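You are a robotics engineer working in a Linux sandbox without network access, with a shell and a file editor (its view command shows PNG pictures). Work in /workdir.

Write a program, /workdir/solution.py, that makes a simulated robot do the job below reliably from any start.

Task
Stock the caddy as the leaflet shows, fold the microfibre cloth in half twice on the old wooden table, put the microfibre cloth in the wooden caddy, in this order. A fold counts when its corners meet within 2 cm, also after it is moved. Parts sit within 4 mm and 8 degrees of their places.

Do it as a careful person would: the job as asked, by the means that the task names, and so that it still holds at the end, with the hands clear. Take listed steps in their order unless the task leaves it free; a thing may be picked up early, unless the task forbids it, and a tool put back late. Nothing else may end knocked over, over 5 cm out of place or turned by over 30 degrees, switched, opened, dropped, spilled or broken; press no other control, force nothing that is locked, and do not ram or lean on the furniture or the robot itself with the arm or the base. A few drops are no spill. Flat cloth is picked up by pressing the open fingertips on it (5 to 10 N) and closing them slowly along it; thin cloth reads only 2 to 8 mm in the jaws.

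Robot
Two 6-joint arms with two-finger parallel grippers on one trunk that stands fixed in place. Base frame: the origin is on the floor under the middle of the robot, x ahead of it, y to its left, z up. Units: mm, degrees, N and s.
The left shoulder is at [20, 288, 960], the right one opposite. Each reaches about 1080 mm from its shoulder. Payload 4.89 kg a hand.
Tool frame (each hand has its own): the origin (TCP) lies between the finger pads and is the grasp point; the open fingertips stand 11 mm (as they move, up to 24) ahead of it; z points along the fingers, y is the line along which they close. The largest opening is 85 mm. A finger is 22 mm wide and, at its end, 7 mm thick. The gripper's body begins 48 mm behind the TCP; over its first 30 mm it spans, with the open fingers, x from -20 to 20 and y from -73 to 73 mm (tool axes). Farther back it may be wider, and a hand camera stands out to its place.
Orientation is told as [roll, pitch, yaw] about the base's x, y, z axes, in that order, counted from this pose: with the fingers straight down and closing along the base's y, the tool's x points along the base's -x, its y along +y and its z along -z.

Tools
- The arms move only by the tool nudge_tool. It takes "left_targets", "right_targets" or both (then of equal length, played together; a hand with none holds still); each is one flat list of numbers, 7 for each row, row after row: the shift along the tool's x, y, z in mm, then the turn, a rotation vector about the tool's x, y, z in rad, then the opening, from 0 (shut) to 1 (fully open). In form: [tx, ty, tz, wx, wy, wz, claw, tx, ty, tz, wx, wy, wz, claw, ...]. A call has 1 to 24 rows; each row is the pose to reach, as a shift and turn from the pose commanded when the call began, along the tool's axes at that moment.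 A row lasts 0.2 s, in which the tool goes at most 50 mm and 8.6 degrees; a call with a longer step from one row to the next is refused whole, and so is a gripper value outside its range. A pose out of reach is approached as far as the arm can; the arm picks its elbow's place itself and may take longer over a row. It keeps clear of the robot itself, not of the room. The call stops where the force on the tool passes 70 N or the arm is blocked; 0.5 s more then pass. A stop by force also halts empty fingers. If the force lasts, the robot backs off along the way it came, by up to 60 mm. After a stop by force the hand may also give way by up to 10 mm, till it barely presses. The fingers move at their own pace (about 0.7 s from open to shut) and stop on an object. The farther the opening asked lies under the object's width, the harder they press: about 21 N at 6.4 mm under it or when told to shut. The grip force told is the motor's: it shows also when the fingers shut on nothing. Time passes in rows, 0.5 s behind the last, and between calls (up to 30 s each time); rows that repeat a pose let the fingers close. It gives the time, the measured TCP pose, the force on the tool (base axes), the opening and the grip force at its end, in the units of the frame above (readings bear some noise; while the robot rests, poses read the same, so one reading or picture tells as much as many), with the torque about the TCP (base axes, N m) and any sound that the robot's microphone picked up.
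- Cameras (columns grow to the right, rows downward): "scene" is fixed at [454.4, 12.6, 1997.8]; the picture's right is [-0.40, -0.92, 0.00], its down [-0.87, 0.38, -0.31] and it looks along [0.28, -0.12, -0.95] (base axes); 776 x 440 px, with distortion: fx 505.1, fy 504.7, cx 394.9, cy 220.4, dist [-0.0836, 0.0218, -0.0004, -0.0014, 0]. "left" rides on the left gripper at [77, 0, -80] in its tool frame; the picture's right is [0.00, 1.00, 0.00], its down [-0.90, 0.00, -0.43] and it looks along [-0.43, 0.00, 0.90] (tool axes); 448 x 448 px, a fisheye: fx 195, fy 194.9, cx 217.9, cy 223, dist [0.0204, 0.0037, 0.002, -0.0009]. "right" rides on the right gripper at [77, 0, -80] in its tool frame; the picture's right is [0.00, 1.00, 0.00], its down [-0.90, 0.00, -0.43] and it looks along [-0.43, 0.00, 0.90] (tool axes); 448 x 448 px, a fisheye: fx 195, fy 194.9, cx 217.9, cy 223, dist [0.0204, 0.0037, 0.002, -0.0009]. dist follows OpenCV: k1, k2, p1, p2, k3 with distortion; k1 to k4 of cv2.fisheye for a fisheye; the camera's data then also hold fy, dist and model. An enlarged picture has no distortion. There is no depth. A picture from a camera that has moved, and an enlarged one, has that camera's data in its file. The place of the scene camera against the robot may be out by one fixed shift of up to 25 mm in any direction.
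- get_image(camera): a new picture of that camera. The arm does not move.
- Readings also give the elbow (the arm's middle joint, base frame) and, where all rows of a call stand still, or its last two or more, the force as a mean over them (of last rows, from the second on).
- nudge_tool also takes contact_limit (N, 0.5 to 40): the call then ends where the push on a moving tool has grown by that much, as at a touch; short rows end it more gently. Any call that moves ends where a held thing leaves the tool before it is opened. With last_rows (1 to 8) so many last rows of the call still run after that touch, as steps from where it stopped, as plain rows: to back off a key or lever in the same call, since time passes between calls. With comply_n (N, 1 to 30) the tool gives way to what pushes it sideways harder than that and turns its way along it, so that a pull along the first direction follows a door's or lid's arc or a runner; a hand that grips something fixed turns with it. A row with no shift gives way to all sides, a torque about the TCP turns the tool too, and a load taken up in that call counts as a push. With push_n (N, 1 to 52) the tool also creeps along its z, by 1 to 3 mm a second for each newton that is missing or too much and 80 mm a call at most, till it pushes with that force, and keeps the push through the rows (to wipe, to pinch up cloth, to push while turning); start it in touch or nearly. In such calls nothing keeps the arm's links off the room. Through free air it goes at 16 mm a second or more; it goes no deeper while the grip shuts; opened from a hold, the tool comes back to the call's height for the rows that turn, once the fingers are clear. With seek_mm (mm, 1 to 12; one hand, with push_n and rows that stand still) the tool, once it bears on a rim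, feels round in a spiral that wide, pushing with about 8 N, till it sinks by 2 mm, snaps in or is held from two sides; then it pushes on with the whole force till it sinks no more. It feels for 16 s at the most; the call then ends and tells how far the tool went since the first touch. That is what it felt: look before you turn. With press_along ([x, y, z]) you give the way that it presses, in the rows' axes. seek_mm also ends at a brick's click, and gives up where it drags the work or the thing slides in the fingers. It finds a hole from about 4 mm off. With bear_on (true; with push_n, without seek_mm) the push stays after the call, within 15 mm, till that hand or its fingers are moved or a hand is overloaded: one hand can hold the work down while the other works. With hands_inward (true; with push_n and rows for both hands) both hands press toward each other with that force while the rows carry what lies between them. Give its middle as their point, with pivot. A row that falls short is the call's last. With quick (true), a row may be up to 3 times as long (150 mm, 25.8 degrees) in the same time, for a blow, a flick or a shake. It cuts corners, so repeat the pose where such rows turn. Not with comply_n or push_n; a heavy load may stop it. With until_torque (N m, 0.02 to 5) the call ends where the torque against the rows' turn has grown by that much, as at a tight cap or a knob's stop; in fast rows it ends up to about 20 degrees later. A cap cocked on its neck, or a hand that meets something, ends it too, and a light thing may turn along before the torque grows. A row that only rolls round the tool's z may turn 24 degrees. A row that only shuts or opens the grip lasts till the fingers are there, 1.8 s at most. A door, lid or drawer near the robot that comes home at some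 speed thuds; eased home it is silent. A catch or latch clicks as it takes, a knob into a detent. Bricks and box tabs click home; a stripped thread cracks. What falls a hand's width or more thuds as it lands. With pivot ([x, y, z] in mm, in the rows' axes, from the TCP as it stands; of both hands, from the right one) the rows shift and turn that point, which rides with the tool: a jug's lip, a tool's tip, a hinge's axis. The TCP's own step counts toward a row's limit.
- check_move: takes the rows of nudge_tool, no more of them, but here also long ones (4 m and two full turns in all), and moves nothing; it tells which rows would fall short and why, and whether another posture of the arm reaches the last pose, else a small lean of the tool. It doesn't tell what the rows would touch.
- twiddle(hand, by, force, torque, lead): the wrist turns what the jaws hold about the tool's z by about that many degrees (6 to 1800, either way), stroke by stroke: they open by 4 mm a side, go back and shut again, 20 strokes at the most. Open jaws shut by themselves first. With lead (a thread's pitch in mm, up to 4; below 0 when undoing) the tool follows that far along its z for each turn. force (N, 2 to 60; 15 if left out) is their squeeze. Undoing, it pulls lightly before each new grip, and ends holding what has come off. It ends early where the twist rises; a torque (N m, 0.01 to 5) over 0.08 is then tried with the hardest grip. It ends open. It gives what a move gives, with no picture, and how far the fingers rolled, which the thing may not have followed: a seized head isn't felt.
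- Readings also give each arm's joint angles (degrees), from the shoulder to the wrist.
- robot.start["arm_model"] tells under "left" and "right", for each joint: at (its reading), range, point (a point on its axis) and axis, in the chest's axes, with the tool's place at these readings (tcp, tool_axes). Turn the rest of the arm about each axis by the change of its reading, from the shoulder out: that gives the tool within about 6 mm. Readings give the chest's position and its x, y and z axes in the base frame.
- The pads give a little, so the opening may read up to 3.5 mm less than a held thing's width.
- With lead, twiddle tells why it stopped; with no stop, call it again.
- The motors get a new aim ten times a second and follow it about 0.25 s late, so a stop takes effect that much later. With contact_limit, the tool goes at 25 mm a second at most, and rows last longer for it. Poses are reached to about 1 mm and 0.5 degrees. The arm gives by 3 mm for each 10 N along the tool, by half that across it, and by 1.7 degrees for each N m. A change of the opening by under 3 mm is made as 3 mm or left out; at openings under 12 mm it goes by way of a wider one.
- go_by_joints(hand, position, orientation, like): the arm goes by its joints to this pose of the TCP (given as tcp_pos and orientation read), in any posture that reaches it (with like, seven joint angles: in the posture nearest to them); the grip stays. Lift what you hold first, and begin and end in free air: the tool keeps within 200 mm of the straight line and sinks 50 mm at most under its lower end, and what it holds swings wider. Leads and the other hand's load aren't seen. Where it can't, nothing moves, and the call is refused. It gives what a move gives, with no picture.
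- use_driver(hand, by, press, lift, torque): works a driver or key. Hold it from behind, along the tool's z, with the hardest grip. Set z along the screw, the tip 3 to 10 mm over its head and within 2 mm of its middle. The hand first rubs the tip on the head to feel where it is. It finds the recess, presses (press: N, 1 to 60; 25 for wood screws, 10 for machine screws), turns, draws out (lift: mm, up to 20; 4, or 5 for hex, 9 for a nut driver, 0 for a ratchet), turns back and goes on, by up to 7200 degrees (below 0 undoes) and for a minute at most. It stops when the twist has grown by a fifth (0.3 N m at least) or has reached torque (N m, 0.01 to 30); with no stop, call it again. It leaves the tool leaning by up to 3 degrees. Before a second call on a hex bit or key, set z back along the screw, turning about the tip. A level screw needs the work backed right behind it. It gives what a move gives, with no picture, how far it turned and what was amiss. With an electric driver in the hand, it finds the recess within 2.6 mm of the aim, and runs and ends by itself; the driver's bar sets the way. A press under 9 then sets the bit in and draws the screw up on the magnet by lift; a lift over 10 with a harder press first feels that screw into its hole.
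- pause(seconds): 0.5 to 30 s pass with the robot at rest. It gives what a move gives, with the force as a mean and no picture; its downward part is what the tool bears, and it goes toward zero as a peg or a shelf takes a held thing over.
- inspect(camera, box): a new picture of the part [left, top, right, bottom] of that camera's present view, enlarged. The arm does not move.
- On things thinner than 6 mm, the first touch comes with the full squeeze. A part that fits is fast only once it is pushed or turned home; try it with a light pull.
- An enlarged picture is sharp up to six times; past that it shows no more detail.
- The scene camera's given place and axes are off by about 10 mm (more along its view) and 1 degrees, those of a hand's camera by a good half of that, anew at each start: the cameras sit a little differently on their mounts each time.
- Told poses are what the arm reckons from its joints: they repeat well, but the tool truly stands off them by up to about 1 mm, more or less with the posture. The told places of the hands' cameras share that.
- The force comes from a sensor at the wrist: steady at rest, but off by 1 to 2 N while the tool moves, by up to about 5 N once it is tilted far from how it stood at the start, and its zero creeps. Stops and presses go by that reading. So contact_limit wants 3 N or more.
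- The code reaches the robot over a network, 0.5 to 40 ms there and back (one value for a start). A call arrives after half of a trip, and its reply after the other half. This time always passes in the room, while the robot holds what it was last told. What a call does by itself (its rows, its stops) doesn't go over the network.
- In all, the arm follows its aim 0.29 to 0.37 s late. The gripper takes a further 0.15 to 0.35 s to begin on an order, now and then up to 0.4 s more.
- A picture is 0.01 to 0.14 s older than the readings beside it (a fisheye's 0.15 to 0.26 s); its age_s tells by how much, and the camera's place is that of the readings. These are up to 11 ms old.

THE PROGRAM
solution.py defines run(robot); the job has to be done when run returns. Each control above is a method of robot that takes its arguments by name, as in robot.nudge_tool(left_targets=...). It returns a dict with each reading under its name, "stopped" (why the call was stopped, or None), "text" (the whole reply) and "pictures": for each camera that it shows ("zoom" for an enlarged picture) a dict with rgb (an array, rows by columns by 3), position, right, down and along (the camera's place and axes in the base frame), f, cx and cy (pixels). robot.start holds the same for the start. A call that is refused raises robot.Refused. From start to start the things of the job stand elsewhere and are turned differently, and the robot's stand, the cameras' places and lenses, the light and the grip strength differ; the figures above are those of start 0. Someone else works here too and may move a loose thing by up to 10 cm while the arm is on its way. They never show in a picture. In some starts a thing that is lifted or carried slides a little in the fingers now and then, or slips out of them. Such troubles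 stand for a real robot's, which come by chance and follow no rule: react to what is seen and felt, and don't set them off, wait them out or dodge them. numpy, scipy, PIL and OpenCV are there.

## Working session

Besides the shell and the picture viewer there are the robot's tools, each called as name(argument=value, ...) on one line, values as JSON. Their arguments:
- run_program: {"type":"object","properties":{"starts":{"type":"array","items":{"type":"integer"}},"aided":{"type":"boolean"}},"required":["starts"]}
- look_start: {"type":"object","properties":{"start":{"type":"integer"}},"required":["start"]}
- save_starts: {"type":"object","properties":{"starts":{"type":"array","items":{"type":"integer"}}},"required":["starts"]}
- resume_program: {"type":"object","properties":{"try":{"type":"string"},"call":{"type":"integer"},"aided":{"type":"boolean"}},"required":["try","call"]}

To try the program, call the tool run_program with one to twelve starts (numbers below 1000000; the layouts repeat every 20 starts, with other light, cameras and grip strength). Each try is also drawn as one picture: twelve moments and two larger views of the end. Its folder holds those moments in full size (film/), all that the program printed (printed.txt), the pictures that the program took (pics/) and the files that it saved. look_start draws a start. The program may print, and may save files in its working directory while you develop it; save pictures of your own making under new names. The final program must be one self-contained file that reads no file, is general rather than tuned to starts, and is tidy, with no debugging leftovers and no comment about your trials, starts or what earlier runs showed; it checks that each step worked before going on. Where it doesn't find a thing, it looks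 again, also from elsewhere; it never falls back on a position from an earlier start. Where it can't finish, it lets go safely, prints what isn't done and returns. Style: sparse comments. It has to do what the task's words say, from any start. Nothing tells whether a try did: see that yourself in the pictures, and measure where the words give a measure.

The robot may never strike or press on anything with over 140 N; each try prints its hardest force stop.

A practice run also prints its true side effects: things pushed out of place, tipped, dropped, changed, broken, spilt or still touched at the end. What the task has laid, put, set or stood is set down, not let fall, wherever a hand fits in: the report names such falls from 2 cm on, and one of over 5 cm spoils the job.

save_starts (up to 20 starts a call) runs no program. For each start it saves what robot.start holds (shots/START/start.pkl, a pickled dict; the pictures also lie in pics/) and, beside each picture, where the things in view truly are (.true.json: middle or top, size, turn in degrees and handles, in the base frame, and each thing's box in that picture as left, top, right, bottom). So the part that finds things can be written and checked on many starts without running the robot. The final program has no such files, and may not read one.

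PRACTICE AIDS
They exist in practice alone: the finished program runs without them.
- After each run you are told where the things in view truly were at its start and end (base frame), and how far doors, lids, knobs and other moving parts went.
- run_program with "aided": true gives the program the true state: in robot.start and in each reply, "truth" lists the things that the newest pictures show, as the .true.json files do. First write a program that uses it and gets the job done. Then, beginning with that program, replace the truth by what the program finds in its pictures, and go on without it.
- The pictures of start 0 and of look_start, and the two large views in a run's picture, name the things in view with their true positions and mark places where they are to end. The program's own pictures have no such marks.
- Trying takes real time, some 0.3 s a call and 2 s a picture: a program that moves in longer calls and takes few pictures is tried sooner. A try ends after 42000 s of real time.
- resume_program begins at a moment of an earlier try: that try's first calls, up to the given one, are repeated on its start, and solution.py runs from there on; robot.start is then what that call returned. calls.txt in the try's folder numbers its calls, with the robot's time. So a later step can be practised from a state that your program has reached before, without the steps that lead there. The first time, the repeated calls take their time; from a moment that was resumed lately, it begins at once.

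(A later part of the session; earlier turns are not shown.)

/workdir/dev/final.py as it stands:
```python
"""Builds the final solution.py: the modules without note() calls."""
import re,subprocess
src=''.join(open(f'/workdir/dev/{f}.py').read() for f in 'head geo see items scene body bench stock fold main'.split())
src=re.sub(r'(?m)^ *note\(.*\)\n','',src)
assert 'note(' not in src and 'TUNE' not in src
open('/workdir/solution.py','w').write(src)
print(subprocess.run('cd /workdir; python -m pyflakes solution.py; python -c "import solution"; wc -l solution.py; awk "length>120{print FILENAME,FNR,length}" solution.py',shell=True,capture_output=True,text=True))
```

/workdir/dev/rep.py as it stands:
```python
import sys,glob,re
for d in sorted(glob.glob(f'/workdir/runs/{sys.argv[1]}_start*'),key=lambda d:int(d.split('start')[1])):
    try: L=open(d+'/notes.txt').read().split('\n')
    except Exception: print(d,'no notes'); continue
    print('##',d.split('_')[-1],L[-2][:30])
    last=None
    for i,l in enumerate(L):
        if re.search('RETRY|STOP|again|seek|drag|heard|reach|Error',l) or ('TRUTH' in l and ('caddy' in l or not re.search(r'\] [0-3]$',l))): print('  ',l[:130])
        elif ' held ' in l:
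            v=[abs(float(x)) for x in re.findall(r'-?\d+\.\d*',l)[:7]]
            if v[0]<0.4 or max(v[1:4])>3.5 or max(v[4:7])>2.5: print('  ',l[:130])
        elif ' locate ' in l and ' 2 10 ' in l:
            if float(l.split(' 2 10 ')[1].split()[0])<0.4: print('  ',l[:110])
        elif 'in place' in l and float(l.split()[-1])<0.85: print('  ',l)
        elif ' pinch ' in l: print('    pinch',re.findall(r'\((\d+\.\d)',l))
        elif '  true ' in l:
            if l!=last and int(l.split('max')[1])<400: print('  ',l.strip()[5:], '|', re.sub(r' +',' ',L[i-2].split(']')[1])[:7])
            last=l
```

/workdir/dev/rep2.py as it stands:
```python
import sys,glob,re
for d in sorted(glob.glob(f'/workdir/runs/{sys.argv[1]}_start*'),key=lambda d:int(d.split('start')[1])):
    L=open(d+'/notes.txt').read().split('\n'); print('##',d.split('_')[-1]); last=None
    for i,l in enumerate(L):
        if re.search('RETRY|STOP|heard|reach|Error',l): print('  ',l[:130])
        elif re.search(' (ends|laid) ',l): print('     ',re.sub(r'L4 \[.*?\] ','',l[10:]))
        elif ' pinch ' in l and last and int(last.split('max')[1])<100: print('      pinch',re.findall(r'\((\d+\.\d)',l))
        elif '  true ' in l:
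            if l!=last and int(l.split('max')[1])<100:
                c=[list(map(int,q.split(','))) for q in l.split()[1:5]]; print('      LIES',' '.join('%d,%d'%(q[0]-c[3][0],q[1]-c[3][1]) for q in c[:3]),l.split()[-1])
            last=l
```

run_program(starts=[400,401,402,403,404,405,406,407,408,409,410,414], aided=true)

```text
start 400: the program ran to its end; ended at 455 s after 216 calls; force stops 0; side effects: none; picture: runs/052_start400/film.png
truly, at the start (base frame, mm): wooden caddy middle [730.0, -178.0, 765.0], turned -90.0 degrees; orange screw jar middle [574.0, -337.0, 780.0], turned 13.0 degrees; green grease tub middle [591.0, -418.0, 776.0], turned -176.0 degrees; blue cleaner can middle [662.0, -322.0, 806.0], turned -71.0 degrees; yellow oil bottle middle [955.0, -360.0, 801.0], turned -166.0 degrees; small black torch middle [817.0, -436.0, 809.0], turned 41.0 degrees; red round brush middle [727.0, -393.0, 803.0], turned -77.0 degrees; microfibre cloth middle [700.0, 125.0, 753.0], its own corners [[553.0, 310.0, 754.0], [519.0, -11.0, 753.0], [839.0, -53.0, 754.0], [874.0, 269.0, 753.0]], 100% lying open; old wooden table top [890.0, 150.0, 750.0], turned -90.0 degrees; wooden caddy top [676.0, -178.0, 756.0], turned -90.0 degrees
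truly, at the end (base frame, mm): wooden caddy middle [730.0, -178.0, 765.0], turned -90.0 degrees; orange screw jar middle [849.0, -236.0, 786.0], turned 12.0 degrees; green grease tub middle [852.0, -121.0, 782.0], turned -175.0 degrees; blue cleaner can middle [806.0, -179.0, 812.0], turned -78.0 degrees; yellow oil bottle middle [798.0, -255.0, 807.0], turned -173.0 degrees; small black torch middle [867.0, -179.0, 815.0], turned 41.0 degrees; red round brush middle [800.0, -104.0, 809.0], turned -151.0 degrees; microfibre cloth middle [675.0, -169.0, 768.0], its own corners [[589.0, -248.0, 766.0], [599.0, -253.0, 776.0], [603.0, -249.0, 759.0], [594.0, -239.0, 763.0]], 27% lying open; old wooden table top [890.0, 150.0, 750.0], turned -90.0 degrees; wooden caddy top [676.0, -178.0, 756.0], turned -90.0 degrees; vice jaw middle [490.0, 630.0, 820.0], slid to 0.0 (shut 0.0, open 80.0); vice screw bar middle [415.0, 630.0, 796.0], turned to 0.0 degrees (shut 0.0, open 200.0)
truly, parts that move: vice jaw slides from 0 (shut) to 80 (open) mm: 0 at the start, 0 to 0 on the way, 0 at the end; vice screw bar turns from 0 (shut) to 200 (open) degrees: 0 at the start, 0 to 0 on the way, 0 at the end
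Done: the caddy is stocked, and the cloth lies in it, folded twice.
603,-249,759 594,-239,763 589,-248,766 599,-253,776 max14

start 401: the program ran to its end; ended at 484 s after 243 calls; force stops 0; side effects: none; picture: runs/052_start401/film.png
truly, at the start (base frame, mm): wooden caddy middle [698.0, -45.0, 765.0], turned -90.0 degrees; orange screw jar middle [534.0, -260.0, 780.0], turned -48.0 degrees; green grease tub middle [734.0, -195.0, 776.0], turned 138.0 degrees; blue cleaner can middle [920.0, -193.0, 806.0], turned 117.0 degrees; yellow oil bottle middle [842.0, -247.0, 801.0], turned -49.0 degrees; small black torch middle [916.0, -115.0, 809.0], turned 91.0 degrees; red round brush middle [605.0, -225.0, 803.0], turned -70.0 degrees; microfibre cloth middle [760.0, 253.0, 753.0], its own corners [[575.0, 400.0, 754.0], [613.0, 79.0, 753.0], [934.0, 111.0, 754.0], [896.0, 432.0, 753.0]], 100% lying open; old wooden table top [890.0, 300.0, 750.0], turned -90.0 degrees; wooden caddy top [643.0, -45.0, 756.0], turned -90.0 degrees
truly, at the end (base frame, mm): wooden caddy middle [696.0, -45.0, 765.0], turned -90.0 degrees; orange screw jar middle [815.0, -103.0, 786.0], turned -49.0 degrees; green grease tub middle [818.0, 11.0, 782.0], turned 139.0 degrees; blue cleaner can middle [772.0, -46.0, 812.0], turned 117.0 degrees; yellow oil bottle middle [763.0, -122.0, 807.0], turned -123.0 degrees; small black torch middle [833.0, -45.0, 815.0], turned 83.0 degrees; red round brush middle [764.0, 31.0, 809.0], turned -52.0 degrees; microfibre cloth middle [643.0, -38.0, 768.0], its own corners [[562.0, -121.0, 767.0], [574.0, -126.0, 777.0], [576.0, -126.0, 759.0], [573.0, -119.0, 764.0]], 27% lying open; old wooden table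 top [890.0, 300.0, 750.0], turned -90.0 degrees; wooden caddy top [641.0, -44.0, 756.0], turned -90.0 degrees; vice jaw middle [490.0, 780.0, 820.0], slid to 0.0 (shut 0.0, open 80.0); vice screw bar middle [415.0, 780.0, 796.0], turned to 0.0 degrees (shut 0.0, open 200.0)
truly, parts that move: vice jaw slides from 0 (shut) to 80 (open) mm: 0 at the start, 0 to 0 on the way, 0 at the end; vice screw bar turns from 0 (shut) to 200 (open) degrees: 0 at the start, 0 to 0 on the way, 0 at the end
Done: the caddy is stocked, and the cloth lies in it, folded twice.
576,-126,759 573,-119,764 562,-121,767 574,-126,777 max14

start 402: the program ran to its end; ended at 448 s after 216 calls; force stops 0; side effects: none; picture: runs/052_start402/film.png
truly, at the start (base frame, mm): wooden caddy middle [631.0, -246.0, 765.0], turned -91.0 degrees; orange screw jar middle [488.0, -464.0, 780.0], turned 3.0 degrees; green grease tub middle [612.0, -403.0, 776.0], turned -90.0 degrees; blue cleaner can middle [855.0, -442.0, 806.0], turned 109.0 degrees; yellow oil bottle middle [487.0, -388.0, 801.0], turned 18.0 degrees; small black torch middle [702.0, -410.0, 809.0], turned 39.0 degrees; red round brush middle [553.0, -385.0, 803.0], turned -89.0 degrees; microfibre cloth middle [661.0, 97.0, 753.0], its own corners [[479.0, 248.0, 754.0], [510.0, -73.0, 753.0], [832.0, -49.0, 754.0], [801.0, 273.0, 753.0]], 100% lying open; old wooden table top [840.0, 100.0, 750.0], turned -90.0 degrees; wooden caddy top [576.0, -245.0, 756.0], turned -91.0 degrees
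truly, at the end (base frame, mm): wooden caddy middle [629.0, -246.0, 765.0], turned -91.0 degrees; orange screw jar middle [747.0, -306.0, 786.0], turned 1.0 degrees; green grease tub middle [752.0, -191.0, 782.0], turned -89.0 degrees; blue cleaner can middle [706.0, -248.0, 812.0], turned 105.0 degrees; yellow oil bottle middle [696.0, -323.0, 807.0], turned -87.0 degrees; small black torch middle [766.0, -248.0, 815.0], turned 39.0 degrees; red round brush middle [699.0, -171.0, 809.0], turned -172.0 degrees; microfibre cloth middle [575.0, -238.0, 768.0], its own corners [[490.0, -313.0, 769.0], [501.0, -317.0, 777.0], [499.0, -322.0, 759.0], [498.0, -314.0, 765.0]], 27% lying open; old wooden table top [840.0, 100.0, 750.0], turned -90.0 degrees; wooden caddy top [575.0, -245.0, 756.0], turned -91.0 degrees; vice jaw middle [440.0, 580.0, 820.0], slid to 0.0 (shut 0.0, open 80.0); vice screw bar middle [365.0, 580.0, 796.0], turned to 0.0 degrees (shut 0.0, open 200.0); leaflet middle [1005.0, -156.0, 883.0], turned -101.0 degrees
truly, parts that move: vice jaw slides from 0 (shut) to 80 (open) mm: 0 at the start, 0 to 0 on the way, 0 at the end; vice screw bar turns from 0 (shut) to 200 (open) degrees: 0 at the start, 0 to 0 on the way, 0 at the end
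Done: the caddy is stocked, and the cloth lies in it, folded twice.
499,-322,759 498,-314,765 490,-313,769 501,-317,777 max12

start 403: the program ran to its end; ended at 484 s after 219 calls; force stops 0; side effects: none; picture: runs/052_start403/film.png
truly, at the start (base frame, mm): wooden caddy middle [668.0, -184.0, 765.0], turned -92.0 degrees; orange screw jar middle [842.0, -378.0, 780.0], turned -126.0 degrees; green grease tub middle [531.0, -407.0, 776.0], turned -71.0 degrees; blue cleaner can middle [654.0, -363.0, 806.0], turned -85.0 degrees; yellow oil bottle middle [725.0, -339.0, 801.0], turned 103.0 degrees; small black torch middle [462.0, -405.0, 809.0], turned -10.0 degrees; red round brush middle [686.0, -415.0, 803.0], turned -128.0 degrees; microfibre cloth middle [697.0, 112.0, 753.0], its own corners [[503.0, 248.0, 754.0], [561.0, -70.0, 753.0], [879.0, -19.0, 754.0], [822.0, 299.0, 753.0]], 100% lying open; old wooden table top [840.0, 150.0, 750.0], turned -90.0 degrees; wooden caddy top [614.0, -181.0, 756.0], turned -92.0 degrees
truly, at the end (base frame, mm): wooden caddy middle [668.0, -184.0, 765.0], turned -92.0 degrees; orange screw jar middle [786.0, -247.0, 786.0], turned -126.0 degrees; green grease tub middle [792.0, -131.0, 782.0], turned -72.0 degrees; blue cleaner can middle [743.0, -187.0, 812.0], turned -85.0 degrees; yellow oil bottle middle [734.0, -263.0, 807.0], turned 58.0 degrees; small black torch middle [806.0, -188.0, 815.0], turned -10.0 degrees; red round brush middle [740.0, -110.0, 809.0], turned -98.0 degrees; microfibre cloth middle [616.0, -176.0, 768.0], its own corners [[528.0, -249.0, 769.0], [538.0, -253.0, 777.0], [534.0, -250.0, 759.0], [531.0, -245.0, 764.0]], 27% lying open; old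 wooden table top [840.0, 150.0, 750.0], turned -90.0 degrees; wooden caddy top [614.0, -181.0, 756.0], turned -92.0 degrees; vice jaw middle [440.0, 630.0, 820.0], slid to 0.0 (shut 0.0, open 80.0); vice screw bar middle [365.0, 630.0, 796.0], turned to 0.0 degrees (shut 0.0, open 200.0); leaflet middle [1000.0, 0.0, 883.0], turned -100.0 degrees; tumbler middle [750.0, 500.0, 796.0], turned -90.0 degrees
truly, parts that move: vice jaw slides from 0 (shut) to 80 (open) mm: 0 at the start, 0 to 0 on the way, 0 at the end; vice screw bar turns from 0 (shut) to 200 (open) degrees: 0 at the start, 0 to 0 on the way, 0 at the end
Done: the caddy is stocked, and the cloth lies in it, folded twice.
534,-250,759 531,-245,764 528,-249,769 538,-253,777 max10

start 404: the program ran to its end; ended at 452 s after 212 calls; force stops 0; side effects: none; picture: runs/052_start404/film.png
truly, at the start (base frame, mm): wooden caddy middle [690.0, -135.0, 765.0], turned -87.0 degrees; orange screw jar middle [495.0, -327.0, 780.0], turned 145.0 degrees; green grease tub middle [587.0, -296.0, 776.0], turned -70.0 degrees; blue cleaner can middle [974.0, -211.0, 806.0], turned -67.0 degrees; yellow oil bottle middle [783.0, -374.0, 801.0], turned -39.0 degrees; small black torch middle [867.0, -293.0, 809.0], turned 1.0 degrees; red round brush middle [705.0, -288.0, 803.0], turned -92.0 degrees; microfibre cloth middle [668.0, 205.0, 753.0], its own corners [[465.0, 327.0, 754.0], [546.0, 14.0, 753.0], [860.0, 87.0, 754.0], [779.0, 401.0, 753.0]], 100% lying open; old wooden table top [840.0, 200.0, 750.0], turned -90.0 degrees; wooden caddy top [636.0, -138.0, 756.0], turned -87.0 degrees; tumbler middle [750.0, 550.0, 796.0], turned -90.0 degrees; leaflet middle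 [1027.0, 82.0, 883.0], turned -96.0 degrees
truly, at the end (base frame, mm): wooden caddy middle [690.0, -136.0, 765.0], turned -87.0 degrees; orange screw jar middle [812.0, -190.0, 786.0], turned 145.0 degrees; green grease tub middle [809.0, -74.0, 782.0], turned -71.0 degrees; blue cleaner can middle [766.0, -134.0, 812.0], turned -60.0 degrees; yellow oil bottle middle [763.0, -210.0, 807.0], turned -77.0 degrees; small black torch middle [827.0, -129.0, 815.0], turned 1.0 degrees; red round brush middle [755.0, -58.0, 809.0], turned -167.0 degrees; microfibre cloth middle [642.0, -132.0, 768.0], its own corners [[556.0, -216.0, 764.0], [569.0, -214.0, 776.0], [573.0, -210.0, 759.0], [567.0, -214.0, 763.0]], 26% lying open; old wooden table top [840.0, 200.0, 750.0], turned -90.0 degrees; wooden caddy top [636.0, -139.0, 756.0], turned -87.0 degrees; vice jaw middle [440.0, 680.0, 820.0], slid to 0.0 (shut 0.0, open 80.0); tumbler middle [750.0, 550.0, 796.0], turned -90.0 degrees
truly, parts that move: vice jaw slides from 0 (shut) to 80 (open) mm: 0 at the start, 0 to 0 on the way, 0 at the end; vice screw bar turns from 0 (shut) to 200 (open) degrees: 0 at the start, 0 to 0 on the way, 0 at the end
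Done: the caddy is stocked, and the cloth lies in it, folded twice.
573,-210,759 567,-214,763 556,-216,764 569,-214,776 max18

start 405: the program ran to its end; ended at 468 s after 208 calls; force stops 0; side effects: none; picture: runs/052_start405/film.png
truly, at the start (base frame, mm): wooden caddy middle [678.0, -143.0, 765.0], turned -90.0 degrees; orange screw jar middle [522.0, -328.0, 780.0], turned 2.0 degrees; green grease tub middle [644.0, -310.0, 776.0], turned -93.0 degrees; blue cleaner can middle [912.0, -334.0, 806.0], turned 153.0 degrees; yellow oil bottle middle [834.0, -379.0, 801.0], turned -28.0 degrees; small black torch middle [756.0, -325.0, 809.0], turned -168.0 degrees; red round brush middle [729.0, -376.0, 803.0], turned -82.0 degrees; microfibre cloth middle [680.0, 223.0, 753.0], its own corners [[509.0, 386.0, 754.0], [518.0, 63.0, 753.0], [841.0, 66.0, 754.0], [832.0, 389.0, 753.0]], 100% lying open; old wooden table top [840.0, 200.0, 750.0], turned -90.0 degrees; wooden caddy top [624.0, -143.0, 756.0], turned -90.0 degrees
truly, at the end (base frame, mm): wooden caddy middle [678.0, -143.0, 765.0], turned -90.0 degrees; orange screw jar middle [799.0, -201.0, 786.0], turned 2.0 degrees; green grease tub middle [800.0, -85.0, 782.0], turned -94.0 degrees; blue cleaner can middle [754.0, -143.0, 812.0], turned 145.0 degrees; yellow oil bottle middle [748.0, -220.0, 807.0], turned 2.0 degrees; small black torch middle [816.0, -143.0, 815.0], turned -168.0 degrees; red round brush middle [747.0, -67.0, 809.0], turned -158.0 degrees; microfibre cloth middle [623.0, -138.0, 768.0], its own corners [[542.0, -219.0, 768.0], [552.0, -222.0, 777.0], [553.0, -221.0, 759.0], [551.0, -218.0, 764.0]], 27% lying open; old wooden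 table top [840.0, 200.0, 750.0], turned -90.0 degrees; wooden caddy top [624.0, -143.0, 756.0], turned -90.0 degrees; vice jaw middle [440.0, 680.0, 820.0], slid to 0.0 (shut 0.0, open 80.0); vice screw bar middle [365.0, 680.0, 796.0], turned to 0.0 degrees (shut 0.0, open 200.0); tumbler middle [750.0, 550.0, 796.0], turned -90.0 degrees
truly, parts that move: vice jaw slides from 0 (shut) to 80 (open) mm: 0 at the start, 0 to 0 on the way, 0 at the end; vice screw bar turns from 0 (shut) to 200 (open) degrees: 0 at the start, 0 to 0 on the way, 0 at the end
Done: the caddy is stocked, and the cloth lies in it, folded twice.
553,-221,759 551,-218,764 542,-219,768 552,-222,777 max11

start 406: the program ran to its end; ended at 431 s after 211 calls; force stops 0; side effects: none; picture: runs/052_start406/film.png
truly, at the start (base frame, mm): wooden caddy middle [722.0, -184.0, 765.0], turned -87.0 degrees; orange screw jar middle [534.0, -348.0, 780.0], turned 60.0 degrees; green grease tub middle [743.0, -342.0, 776.0], turned -72.0 degrees; blue cleaner can middle [561.0, -428.0, 806.0], turned -101.0 degrees; yellow oil bottle middle [938.0, -328.0, 801.0], turned 58.0 degrees; small black torch middle [796.0, -416.0, 809.0], turned -5.0 degrees; red round brush middle [677.0, -394.0, 803.0], turned -95.0 degrees; microfibre cloth middle [721.0, 116.0, 753.0], its own corners [[570.0, 298.0, 754.0], [543.0, -24.0, 753.0], [863.0, -59.0, 754.0], [892.0, 263.0, 753.0]], 100% lying open; old wooden table top [890.0, 150.0, 750.0], turned -90.0 degrees; wooden caddy top [668.0, -186.0, 756.0], turned -87.0 degrees
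truly, at the end (base frame, mm): wooden caddy middle [722.0, -184.0, 765.0], turned -87.0 degrees; orange screw jar middle [844.0, -235.0, 786.0], turned 60.0 degrees; green grease tub middle [842.0, -120.0, 782.0], turned -71.0 degrees; blue cleaner can middle [798.0, -179.0, 812.0], turned -101.0 degrees; yellow oil bottle middle [794.0, -256.0, 807.0], turned 103.0 degrees; small black torch middle [859.0, -176.0, 815.0], turned -5.0 degrees; red round brush middle [787.0, -105.0, 809.0], turned -170.0 degrees; microfibre cloth middle [666.0, -181.0, 768.0], its own corners [[585.0, -265.0, 766.0], [595.0, -268.0, 776.0], [602.0, -268.0, 759.0], [591.0, -257.0, 762.0]], 27% lying open; old wooden table top [890.0, 150.0, 750.0], turned -90.0 degrees; wooden caddy top [668.0, -186.0, 756.0], turned -87.0 degrees; vice jaw middle [490.0, 630.0, 820.0], slid to 0.0 (shut 0.0, open 80.0); vice screw bar middle [415.0, 630.0, 796.0], turned to 0.0 degrees (shut 0.0, open 200.0); leaflet middle [1054.0, -38.0, 883.0], turned -92.0 degrees
truly, parts that move: vice jaw slides from 0 (shut) to 80 (open) mm: 0 at the start, 0 to 0 on the way, 0 at the end; vice screw bar turns from 0 (shut) to 200 (open) degrees: 0 at the start, 0 to 0 on the way, 0 at the end
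Done: the caddy is stocked, and the cloth lies in it, folded twice.
602,-268,759 591,-257,762 585,-265,766 595,-268,776 max17

start 407: the program ran to its end; ended at 447 s after 210 calls; force stops 0; side effects: none; picture: runs/052_start407/film.png
truly, at the start (base frame, mm): wooden caddy middle [748.0, -131.0, 765.0], turned -89.0 degrees; orange screw jar middle [688.0, -296.0, 780.0], turned 10.0 degrees; green grease tub middle [828.0, -351.0, 776.0], turned 2.0 degrees; blue cleaner can middle [762.0, -304.0, 806.0], turned -98.0 degrees; yellow oil bottle middle [910.0, -368.0, 801.0], turned -10.0 degrees; small black torch middle [855.0, -276.0, 809.0], turned -133.0 degrees; red round brush middle [769.0, -367.0, 803.0], turned -93.0 degrees; microfibre cloth middle [753.0, 187.0, 753.0], its own corners [[569.0, 336.0, 754.0], [604.0, 15.0, 753.0], [926.0, 43.0, 754.0], [891.0, 365.0, 753.0]], 100% lying open; old wooden table top [940.0, 200.0, 750.0], turned -90.0 degrees; wooden caddy top [694.0, -132.0, 756.0], turned -89.0 degrees
truly, at the end (base frame, mm): wooden caddy middle [748.0, -131.0, 765.0], turned -89.0 degrees; orange screw jar middle [869.0, -186.0, 786.0], turned 26.0 degrees; green grease tub middle [869.0, -70.0, 782.0], turned 24.0 degrees; blue cleaner can middle [825.0, -129.0, 812.0], turned -93.0 degrees; yellow oil bottle middle [819.0, -204.0, 807.0], turned -25.0 degrees; small black torch middle [886.0, -126.0, 815.0], turned -35.0 degrees; red round brush middle [814.0, -53.0, 809.0], turned -109.0 degrees; microfibre cloth middle [695.0, -125.0, 768.0], its own corners [[609.0, -202.0, 767.0], [620.0, -209.0, 777.0], [622.0, -206.0, 759.0], [619.0, -202.0, 764.0]], 27% lying open; old wooden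 table top [940.0, 200.0, 750.0], turned -90.0 degrees; wooden caddy top [694.0, -132.0, 756.0], turned -89.0 degrees; vice jaw middle [540.0, 680.0, 820.0], slid to 0.0 (shut 0.0, open 80.0); vice screw bar middle [465.0, 680.0, 796.0], turned to 0.0 degrees (shut 0.0, open 200.0); leaflet middle [1087.0, -85.0, 883.0], turned -97.0 degrees
truly, parts that move: vice jaw slides from 0 (shut) to 80 (open) mm: 0 at the start, 0 to 0 on the way, 0 at the end; vice screw bar turns from 0 (shut) to 200 (open) degrees: 0 at the start, 0 to 0 on the way, 0 at the end
Done: the caddy is stocked, and the cloth lies in it, folded twice.
622,-206,759 619,-202,764 609,-202,767 620,-209,777 max13

start 408: the program ran to its end; ended at 439 s after 206 calls; force stops 0; side effects: none; picture: runs/052_start408/film.png
truly, at the start (base frame, mm): wooden caddy middle [687.0, -43.0, 765.0], turned -90.0 degrees; orange screw jar middle [584.0, -208.0, 780.0], turned 5.0 degrees; green grease tub middle [775.0, -261.0, 776.0], turned -66.0 degrees; blue cleaner can middle [899.0, -132.0, 806.0], turned -12.0 degrees; yellow oil bottle middle [995.0, -226.0, 801.0], turned -85.0 degrees; small black torch middle [900.0, -206.0, 809.0], turned -12.0 degrees; red round brush middle [700.0, -234.0, 803.0], turned -113.0 degrees; microfibre cloth middle [721.0, 296.0, 753.0], its own corners [[572.0, 480.0, 754.0], [540.0, 158.0, 753.0], [860.0, 119.0, 754.0], [893.0, 441.0, 753.0]], 100% lying open; old wooden table top [890.0, 300.0, 750.0], turned -90.0 degrees; wooden caddy top [633.0, -42.0, 756.0], turned -90.0 degrees
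truly, at the end (base frame, mm): wooden caddy middle [688.0, -43.0, 765.0], turned -90.0 degrees; orange screw jar middle [808.0, -103.0, 786.0], turned 5.0 degrees; green grease tub middle [811.0, 13.0, 782.0], turned -66.0 degrees; blue cleaner can middle [763.0, -43.0, 812.0], turned -12.0 degrees; yellow oil bottle middle [757.0, -120.0, 807.0], turned -123.0 degrees; small black torch middle [825.0, -43.0, 815.0], turned -12.0 degrees; red round brush middle [757.0, 32.0, 809.0], turned 179.0 degrees; microfibre cloth middle [637.0, -38.0, 768.0], its own corners [[551.0, -118.0, 767.0], [562.0, -120.0, 777.0], [566.0, -120.0, 759.0], [556.0, -112.0, 763.0]], 27% lying open; old wooden table top [890.0, 300.0, 750.0], turned -90.0 degrees; wooden caddy top [633.0, -43.0, 756.0], turned -90.0 degrees; vice jaw middle [490.0, 780.0, 820.0], slid to 0.0 (shut 0.0, open 80.0); vice screw bar middle [415.0, 780.0, 796.0], turned to 0.0 degrees (shut 0.0, open 200.0)
truly, parts that move: vice jaw slides from 0 (shut) to 80 (open) mm: 0 at the start, 0 to 0 on the way, 0 at the end; vice screw bar turns from 0 (shut) to 200 (open) degrees: 0 at the start, 0 to 0 on the way, 0 at the end
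Done: the caddy is stocked, and the cloth lies in it, folded twice.
566,-120,759 556,-112,763 551,-118,767 562,-120,777 max15

start 409: the program ran to its end; ended at 449 s after 212 calls; force stops 0; side effects: none; picture: runs/052_start409/film.png
truly, at the start (base frame, mm): wooden caddy middle [632.0, -158.0, 765.0], turned -90.0 degrees; orange screw jar middle [568.0, -312.0, 780.0], turned -98.0 degrees; green grease tub middle [712.0, -386.0, 776.0], turned 70.0 degrees; blue cleaner can middle [868.0, -179.0, 806.0], turned 130.0 degrees; yellow oil bottle middle [847.0, -265.0, 801.0], turned -93.0 degrees; small black torch middle [488.0, -312.0, 809.0], turned 94.0 degrees; red round brush middle [657.0, -316.0, 803.0], turned -118.0 degrees; microfibre cloth middle [659.0, 183.0, 753.0], its own corners [[518.0, 373.0, 754.0], [473.0, 52.0, 753.0], [792.0, 1.0, 754.0], [837.0, 321.0, 753.0]], 100% lying open; old wooden table top [840.0, 200.0, 750.0], turned -90.0 degrees; wooden caddy top [578.0, -157.0, 756.0], turned -90.0 degrees
truly, at the end (base frame, mm): wooden caddy middle [632.0, -157.0, 765.0], turned -90.0 degrees; orange screw jar middle [751.0, -216.0, 786.0], turned -99.0 degrees; green grease tub middle [755.0, -101.0, 782.0], turned 69.0 degrees; blue cleaner can middle [709.0, -158.0, 812.0], turned 130.0 degrees; yellow oil bottle middle [700.0, -234.0, 807.0], turned -131.0 degrees; small black torch middle [770.0, -158.0, 815.0], turned 94.0 degrees; red round brush middle [702.0, -82.0, 809.0], turned 160.0 degrees; microfibre cloth middle [583.0, -147.0, 768.0], its own corners [[494.0, -221.0, 767.0], [504.0, -225.0, 776.0], [509.0, -227.0, 759.0], [503.0, -220.0, 764.0]], 27% lying open; old wooden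 table top [840.0, 200.0, 750.0], turned -90.0 degrees; wooden caddy top [578.0, -157.0, 756.0], turned -90.0 degrees; vice jaw middle [440.0, 680.0, 820.0], slid to 0.0 (shut 0.0, open 80.0); vice screw bar middle [365.0, 680.0, 796.0], turned to 0.0 degrees (shut 0.0, open 200.0); tumbler middle [750.0, 550.0, 796.0], turned -90.0 degrees
truly, parts that move: vice jaw slides from 0 (shut) to 80 (open) mm: 0 at the start, 0 to 0 on the way, 0 at the end; vice screw bar turns from 0 (shut) to 200 (open) degrees: 0 at the start, 0 to 0 on the way, 0 at the end
Done: the caddy is stocked, and the cloth lies in it, folded twice.
509,-227,759 503,-220,764 494,-221,767 504,-225,776 max16

start 410: the program ran to its end; ended at 436 s after 208 calls; force stops 0; side effects: none; picture: runs/052_start410/film.png
truly, at the start (base frame, mm): wooden caddy middle [647.0, -142.0, 765.0], turned -94.0 degrees; orange screw jar middle [500.0, -357.0, 780.0], turned 4.0 degrees; green grease tub middle [593.0, -309.0, 776.0], turned -87.0 degrees; blue cleaner can middle [942.0, -284.0, 806.0], turned -117.0 degrees; yellow oil bottle middle [750.0, -327.0, 801.0], turned -107.0 degrees; small black torch middle [821.0, -343.0, 809.0], turned 50.0 degrees; red round brush middle [695.0, -335.0, 803.0], turned -109.0 degrees; microfibre cloth middle [701.0, 159.0, 753.0], its own corners [[510.0, 299.0, 754.0], [561.0, -20.0, 753.0], [880.0, 24.0, 754.0], [831.0, 343.0, 753.0]], 100% lying open; old wooden table top [840.0, 200.0, 750.0], turned -90.0 degrees; wooden caddy top [593.0, -138.0, 756.0], turned -94.0 degrees; tumbler middle [750.0, 550.0, 796.0], turned -90.0 degrees
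truly, at the end (base frame, mm): wooden caddy middle [647.0, -142.0, 765.0], turned -94.0 degrees; orange screw jar middle [764.0, -207.0, 786.0], turned 3.0 degrees; green grease tub middle [773.0, -92.0, 782.0], turned -87.0 degrees; blue cleaner can middle [724.0, -146.0, 812.0], turned -117.0 degrees; yellow oil bottle middle [712.0, -222.0, 807.0], turned -77.0 degrees; small black torch middle [785.0, -151.0, 815.0], turned 50.0 degrees; red round brush middle [721.0, -70.0, 809.0], turned 176.0 degrees; microfibre cloth middle [594.0, -132.0, 768.0], its own corners [[499.0, -203.0, 765.0], [511.0, -206.0, 777.0], [514.0, -202.0, 759.0], [509.0, -199.0, 763.0]], 27% lying open; old wooden table top [840.0, 200.0, 750.0], turned -90.0 degrees; wooden caddy top [593.0, -138.0, 756.0], turned -94.0 degrees; vice jaw middle [440.0, 680.0, 820.0], slid to 0.0 (shut 0.0, open 80.0); vice screw bar middle [365.0, 680.0, 796.0], turned to 0.0 degrees (shut 0.0, open 200.0); tumbler middle [750.0, 550.0, 796.0], turned -90.0 degrees
truly, parts that move: vice jaw slides from 0 (shut) to 80 (open) mm: 0 at the start, 0 to 0 on the way, 0 at the end; vice screw bar turns from 0 (shut) to 200 (open) degrees: 0 at the start, 0 to 0 on the way, 0 at the end
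Done: the caddy is stocked, and the cloth lies in it, folded twice.
514,-202,759 509,-199,763 499,-203,765 511,-206,777 max15

start 414: the program ran to its end; ended at 441 s after 205 calls; force stops 0; side effects: none; picture: runs/052_start414/film.png
truly, at the start (base frame, mm): wooden caddy middle [731.0, -183.0, 765.0], turned -88.0 degrees; orange screw jar middle [677.0, -357.0, 780.0], turned 96.0 degrees; green grease tub middle [589.0, -339.0, 776.0], turned -100.0 degrees; blue cleaner can middle [585.0, -440.0, 806.0], turned -61.0 degrees; yellow oil bottle middle [835.0, -401.0, 801.0], turned -178.0 degrees; small black torch middle [1026.0, -309.0, 809.0], turned 103.0 degrees; red round brush middle [744.0, -370.0, 803.0], turned -79.0 degrees; microfibre cloth middle [796.0, 116.0, 753.0], its own corners [[600.0, 249.0, 754.0], [663.0, -68.0, 753.0], [981.0, -12.0, 754.0], [918.0, 305.0, 753.0]], 100% lying open; old wooden table top [940.0, 150.0, 750.0], turned -90.0 degrees; wooden caddy top [677.0, -185.0, 756.0], turned -88.0 degrees
truly, at the end (base frame, mm): wooden caddy middle [731.0, -183.0, 765.0], turned -88.0 degrees; orange screw jar middle [854.0, -235.0, 786.0], turned 96.0 degrees; green grease tub middle [850.0, -120.0, 782.0], turned -99.0 degrees; blue cleaner can middle [807.0, -179.0, 812.0], turned -68.0 degrees; yellow oil bottle middle [803.0, -256.0, 807.0], turned -178.0 degrees; small black torch middle [869.0, -177.0, 815.0], turned 179.0 degrees; red round brush middle [797.0, -104.0, 809.0], turned 138.0 degrees; microfibre cloth middle [679.0, -180.0, 768.0], its own corners [[596.0, -262.0, 767.0], [607.0, -263.0, 776.0], [609.0, -261.0, 759.0], [603.0, -257.0, 763.0]], 27% lying open; old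 wooden table top [940.0, 150.0, 750.0], turned -90.0 degrees; wooden caddy top [677.0, -185.0, 756.0], turned -88.0 degrees; vice jaw middle [540.0, 630.0, 820.0], slid to 0.0 (shut 0.0, open 80.0); vice screw bar middle [465.0, 630.0, 796.0], turned to 0.0 degrees (shut 0.0, open 200.0)
truly, parts that move: vice jaw slides from 0 (shut) to 80 (open) mm: 0 at the start, 0 to 0 on the way, 0 at the end; vice screw bar turns from 0 (shut) to 200 (open) degrees: 0 at the start, 0 to 0 on the way, 0 at the end
Done: the caddy is stocked, and the cloth lies in it, folded twice.
609,-261,759 603,-257,763 596,-262,767 607,-263,776 max13
```

```bash
cd /workdir && python dev/rep2.py 052 | cut -c1-110; python dev/rep.py 052 | grep -v "^    pinch\|max[0-9]" | cut -c1-150 | head -60
```

```text
## start400
      ends [38.5 33.5] | 27,-1,-14 21,5,-16 12,3,-16
      laid 8.00 | 2,3,-17 -6,13,-13 -10,2,-9
      LIES 3,3 -6,13 -9,3 max14
      pinch ['13.2', '13.2']
      ends [36.5 36.5] | 22,4,-17 17,14,-20 12,6,-20
      laid -12.00 | 3,5,-17 -6,15,-13 -11,5,-10
      LIES 4,4 -5,14 -10,5 max14
## start401
    46   109    STOP stopped in row 2 (right hand): the held thing left the tool; the commanded pose is now th
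    46   109 RETRY grease tub it slipped from the fingers
   101   223    STOP stopped in row 14 (right hand): the held thing left the tool; the commanded pose is now t
   101   223 RETRY oil bottle it slipped from the fingers
      ends [42.  30.5] | 29,-10,-10 23,-4,-9 17,1,-14
      laid 25.00 | 1,2,-18 -4,12,-13 -9,4,-9
      LIES 1,2 -3,12 -9,4 max12
   220   450    STOP stopped in row 10 (left hand): the held thing left the tool; the commanded pose is now th
      pinch ['12.8', '12.0']
      ends [37. 46.] | 31,4,-20 23,9,-12 11,9,-19
      laid -25.00 | 4,1,-18 1,8,-13 -9,6,-10
      LIES 2,0 -1,7 -12,5 max14
## start402
      ends [40. 33.] | 44,-3,-18 38,3,-17 8,5,-16
      laid 16.00 | -1,-1,-18 -5,6,-13 -10,4,-8
      LIES -1,-1 -6,7 -10,4 max10
   193   413    STOP stopped in row 14 (right hand): the held thing left the tool; the commanded pose is now t
      pinch ['13.2', '12.9']
      ends [42.  32.5] | 31,-4,-21 21,2,-14 12,5,-18
      laid 0 | 1,-5,-18 -1,2,-12 -9,3,-8
      LIES -2,-5 -3,3 -11,4 max12
## start403
      ends [42.5 33.5] | 29,-5,-18 23,-1,-18 7,1,-16
      laid 24.00 | -3,1,-18 -8,6,-13 -11,2,-8
      LIES -3,0 -8,5 -11,1 max11
      pinch ['14.4', '14.4']
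      ends [41.5 38.5] | 33,3,-21 18,9,-21 13,5,-18
      laid 0 | -4,3,-18 -7,9,-13 -9,4,-8
      LIES -4,3 -7,8 -10,4 max10
## start404
      ends [41. 39.] | 28,2,-16 20,-4,-14 11,-3,-17
      laid -4.00 | 2,2,-18 -1,-2,-13 -10,-3,-9
      LIES 2,2 -1,-2 -10,-4 max13
      pinch ['14.4', '13.3']
      ends [41.5 43. ] | 49,6,-15 17,2,-15 11,0,-20
      laid -18.00 | 7,4,-17 1,0,-13 -9,-2,-11
      LIES 4,4 -2,0 -13,-2 max18
## start405
      ends [42.5 35.5] | 27,-4,-14 22,-2,-13 6,2,-14
      laid 16.00 | 1,0,-18 -4,6,-13 -9,2,-8
      LIES 2,1 -3,6 -8,3 max10
      pinch ['12.0', '12.8']
      ends [38.5 34.5] | 31,1,-18 22,2,-11 12,4,-17
      laid 0 | 2,1,-18 0,4,-13 -8,3,-9
      LIES 1,1 -1,4 -10,3 max11
## start406
      ends [37.5 36.5] | 27,3,-14 21,8,-14 16,2,-15
      laid -8.00 | 5,3,-17 -3,14,-13 -8,2,-9
      LIES 6,3 -2,14 -8,2 max14
      pinch ['13.2', '12.3']
      ends [35.5 32. ] | 40,-1,-10 29,12,-16 6,5,-16
      laid 0 | 7,0,-17 -4,11,-14 -10,2,-10
      LIES 7,0 -4,11 -10,3 max17
## start407
      ends [42.5 34. ] | 25,-6,-14 20,-3,-13 6,5,-15
      laid 22.00 | 1,1,-18 -3,7,-13 -9,6,-8
      LIES 1,1 -4,7 -10,5 max11
      pinch ['13.3', '14.3']
      ends [37.5 36. ] | 32,2,-16 25,5,-13 6,8,-18
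      laid -6.00 | 3,3,-18 0,7,-13 -10,7,-9
      LIES 2,3 -1,7 -11,7 max13
## start408
      ends [40.5 34.5] | 46,-3,-14 40,1,-16 11,1,-17
      laid 12.00 | 4,-3,-18 -4,4,-14 -9,0,-9
      LIES 5,-3 -4,5 -9,1 max14
      pinch ['13.3', '12.7']
      ends [37.5 32. ] | 43,-1,-14 19,7,-21 14,3,-20
      laid 0 | 3,0,-18 -6,8,-14 -11,2,-10
      LIES 4,0 -6,8 -11,2 max15
## start409
      ends [38.  34.5] | 36,1,-18 30,2,-16 11,4,-17
      laid 2.00 | 2,0,-18 -2,5,-13 -9,3,-9
      LIES 2,0 -2,5 -9,3 max11
      pinch ['15.6', '14.8']
      ends [44.  37.5] | 41,-2,-14 27,4,-13 10,5,-17
      laid 0 | 7,-1,-17 1,6,-12 -8,4,-9
      LIES 5,-2 -1,5 -10,4 max16
## start410
      ends [36.5 37. ] | 30,5,-16 20,4,-14 10,2,-16
      laid -14.00 | 3,3,-18 -1,7,-13 -9,0,-10
      LIES 3,3 -1,7 -9,1 max12
   185   401    STOP stopped in row 12 (left hand): the held thing left the tool; the commanded pose is now th
      pinch ['14.8', '13.6']
      ends [33.  33.5] | 38,4,-15 25,6,-13 16,2,-16
      laid -14.00 | 5,4,-18 0,7,-14 -9,3,-11
      LIES 3,4 -2,7 -12,3 max15
## start414
      ends [41.  36.5] | 43,0,-18 36,2,-17 11,-1,-16
      laid 6.00 | 1,0,-18 -5,5,-13 -9,0,-9
      LIES 1,-1 -4,4 -9,-1 max10
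      pinch ['13.7', '13.2']
      ends [40.  37.5] | 23,3,-17 17,6,-17 12,2,-18
      laid -2.00 | 2,2,-17 -3,6,-13 -10,0,-8
      LIES 2,2 -4,6 -11,1 max13
## start400 216   455 cpu 49.06
    35    84 held 0.75 [0.2 0.6 6.6] [ 0. -0.  0.] [ 849.  -237.7  824.2] tilt 0.10 err [ 0.  -0.7  1.2] 0
## start401 243   484 cpu 63.38
    29    74 held 0.84 [ 0.1 -0.1  3.9] [ 0.1 -0.1 -0. ] [713.1 -99.1 825.4] tilt 0.30 err [ 2.1 -0.1  0.4] 0
    35    88 again [-0.6  0.3  0.5] [-0.6, -0.5, 3.5]
    46   109    STOP stopped in row 2 (right hand): the held thing left the tool; the commanded pose is now the measured one [736.7, 
    46   109 RETRY grease tub it slipped from the fingers
    72   158 again [-0.7  0.4 -0.1] [2.1, 2.1, 2.9]
   101   223    STOP stopped in row 14 (right hand): the held thing left the tool; the commanded pose is now the measured one [777.3,
   101   223 RETRY oil bottle it slipped from the fingers
   124   264 again [-0.1 -0.6  0.2] [2.7, 1.4, 2.6]
   158   320 held 0.81 [ 0.8  0.3 35.6] [ 0.4 -0.1 -0. ] [ 659.4 -114.4  810. ] tilt 0.10 err [ 2.4  0.6 -0. ] 0
   220   450    STOP stopped in row 10 (left hand): the held thing left the tool; the commanded pose is now the measured one [671.2, 
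## start402 216   448 cpu 51.74
    35    91 again [-0.  -0.2 -0. ] [-0.9, -0.3, 2.7]
    97   217 again [ 0.4  0.2 -1.4] [1.3, 0.1, 1.7]
   193   413    STOP stopped in row 14 (right hand): the held thing left the tool; the commanded pose is now the measured one [613.7,
## start403 219   484 cpu 76.48
   132   295 held 0.47 [ 7.4  0.7 -1.4] [-0. -0.  0.] [ 679.3 -295.4  853.8] tilt 0.30 err [-2.7 -0.4  0.8] 0
## start404 212   452 cpu 54.66
    37    93 again [ 0.4 -0.1  0. ] [0.1, 1.0, 3.5]
    59   142 again [-0.2 -0.   0.3] [0.4, 2.1, 2.8]
    96   223 again [0.3 0.4 0. ] [-1.1, 1.0, 3.1]
## start405 208   468 cpu 69.95
    52   126 held 0.95 [0.2 0.1 3.7] [ 0. -0.  0.] [802.4 -85.2 823.4] tilt 0.40 err [2.4 0.8 0.4] 0
   128   295 held 0.71 [-0.9  1.1  4.2] [-1.9 -0.4  0.1] [748.9 -67.2 850.1] tilt 1.20 err [ 2.9 -2.2 -3.9] 0
## start406 211   431 cpu 47.32
## start407 210   447 cpu 55.14
    68   157 held 0.79 [-6.2 -0.  20.1] [0.7 0.1 0. ] [ 792.2 -259.5  836.3] tilt 0.20 err [0.2 0.5 0.3] 0
## start408 206   439 cpu 54.51
    52   125 again [ 0.1 -0.1 -0.3] [-1.6, -0.1, 4.2]
   136   297 locate brush 2 10 0.39 [757.9  32.4 809.5] tilt 0.00 err [0.9 0.4 0.5] 0
## start409 212   449 cpu 56.15
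   129   282 held 0.72 [0.1 0.4 4.6] [-2.5  0.   0. ] [ 663.8 -121.   849.4] tilt 1.90 err [ 2.8 -2.  -4.6] 0
   135   294 again [ 0.4 -0.4 -1.1] [1.9, -2.5, 2.3]
## start410 208   436 cpu 48.28
   185   401    STOP stopped in row 12 (left hand): the held thing left the tool; the commanded pose is now the measured one [615.2, 
## start414 205   441 cpu 46.33
```

```bash
cd /workdir && python dev/final.py && python dev/lint.py && awk 'length>120{print FILENAME": "FNR": "length}' solution.py; wc -l solution.py; grep -n "note\|TUNE\|pickle\|open(\|print" solution.py; cp solution.py bak/solution_053.py; cat dev/main.py; cat dev/j40.py; sed -n '98,153p' dev/geo.py >/dev/null; grep -n "#" solution.py
```

```text
CompletedProcess(args='cd /workdir; python -m pyflakes solution.py; python -c "import solution"; wc -l solution.py; awk "length>120{print FILENAME,FNR,length}" solution.py', returncode=0, stdout='1591 solution.py\n', stderr='
python3.13: No module named pyflakes\n')
unused def run
1591 solution.py
740:    """Points of the leaflet's front page, from the middle of its footprint."""
981:        """Looks for an item within span of a point, in any posture, and notes where it is."""
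1586:            print(f'Stopped at {name}: {error}. Not done:', ', '.join(name for name, _ in steps[i:]))
1591:    print('Done: the caddy is stocked, and the cloth lies in it, folded twice.')


def run(robot):
    bench = Bench(Body(robot))
    stocker, folder = Stocker(bench), Folder(bench)
    steps = [('finding the things', bench.survey),
             *((f'putting the {kind.name} in its hole', partial(stocker.stock, kind)) for kind in KINDS),
             ('checking the stocked caddy', stocker.check),
             ('the first fold', partial(folder.bring_to, 1)),
             ('the second fold', partial(folder.bring_to, 2)),
             ('putting the cloth in the caddy', partial(folder.bring_to, 3))]
    for i, (name, step) in enumerate(steps):
        try:
            step()
        except Exception as error:
            print(f'Stopped at {name}: {error}. Not done:', ', '.join(name for name, _ in steps[i:]))
            with suppress(robot.Refused):
                folder.set_down()
                stocker.set_down()
            return
    print('Done: the caddy is stocked, and the cloth lies in it, folded twice.')
import numpy as np
exec(open('/workdir/dev/j28.py').read().split("\nR={")[0])
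R={360:([730,-178,-90],[[849,-237,786],[854,-121,782],[806,-179,812],[799,-255,807],[867,-178,815],[799,-103,809]],[[586,-251,767],[598,-249,776],[599,-243,759],[595,-248,764]]),
361:([698,-45,-90],[[818,-103,786],[820,13,782],[774,-45,812],[766,-121,807],[835,-45,815],[767,32,809]],[[567,-120,768],[578,-124,777],[562,-111,759],[575,-114,764]]),
362:([631,-246,-91],[[749,-306,786],[755,-191,782],[708,-248,812],[698,-323,807],[769,-248,815],[701,-170,809]],[[489,-316,767],[499,-321,778],[501,-314,759],[498,-308,764]]),
363:([667,-184,-93],[[784,-247,786],[791,-133,782],[743,-188,812],[732,-264,807],[804,-190,815],[739,-112,809]],[[523,-255,769],[534,-255,777],[532,-258,759],[530,-255,764]]),
364:([690,-135,-87],[[813,-187,786],[809,-71,782],[765,-131,812],[762,-208,807],[829,-128,815],[755,-57,809]],[[557,-215,769],[568,-214,777],[563,-211,759],[562,-214,764]]),
365:([679,-143,-90],[[800,-200,786],[801,-84,782],[755,-142,812],[748,-219,807],[816,-141,815],[748,-66,809]],[[545,-216,768],[554,-221,776],[541,-211,759],[553,-211,764]]),
366:([726,-178,-90],[[846,-236,786],[848,-120,782],[803,-178,812],[796,-254,807],[864,-177,815],[794,-102,809]],[[586,-252,768],[598,-251,777],[596,-244,759],[594,-246,764]]),
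367:([749,-130,-89],[[870,-187,786],[871,-70,782],[826,-128,812],[821,-205,807],[887,-126,815],[816,-53,809]],[[606,-208,769],[618,-210,777],[608,-205,759],[615,-205,765]]),
368:([688,-42,-90],[[807,-100,786],[809,16,782],[763,-43,812],[755,-118,807],[824,-42,815],[757,34,809]],[[547,-113,767],[557,-115,776],[563,-120,759],[554,-113,763]]),
369:([632,-157,-90],[[751,-214,786],[754,-98,782],[708,-156,812],[700,-232,807],[770,-155,815],[701,-81,809]],[[489,-226,768],[498,-230,776],[501,-231,759],[494,-219,763]]),
379:([762,-96,-91],[[881,-155,786],[886,-40,782],[839,-98,812],[828,-173,807],[899,-97,815],[833,-21,809]],[[616,-167,767],[627,-171,776],[630,-169,759],[626,-161,764]])}
if __name__=='__main__':
    for s,(c,i,k) in R.items(): show(s,k); seats(s,np.array(c,float),i)
24:# In the leaflet's order. hole: x, y, radius in the caddy's frame (x toward the holes).
25:# parts: stacked cylinders (from, to, radius, colour). hold: height and width where it is gripped.
43:# Hue rises from the first figure to the second and falls from the third to the fourth; then saturation's rise.
1331:# Where each hand pinches, from the middle of the ridge that the two raise, and its turn.
1335:# The cloth as it lies flat, folded once and folded twice, and how it is pinched then.
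1465:        # A fingertip that bears on the table can stall the jaws.
```

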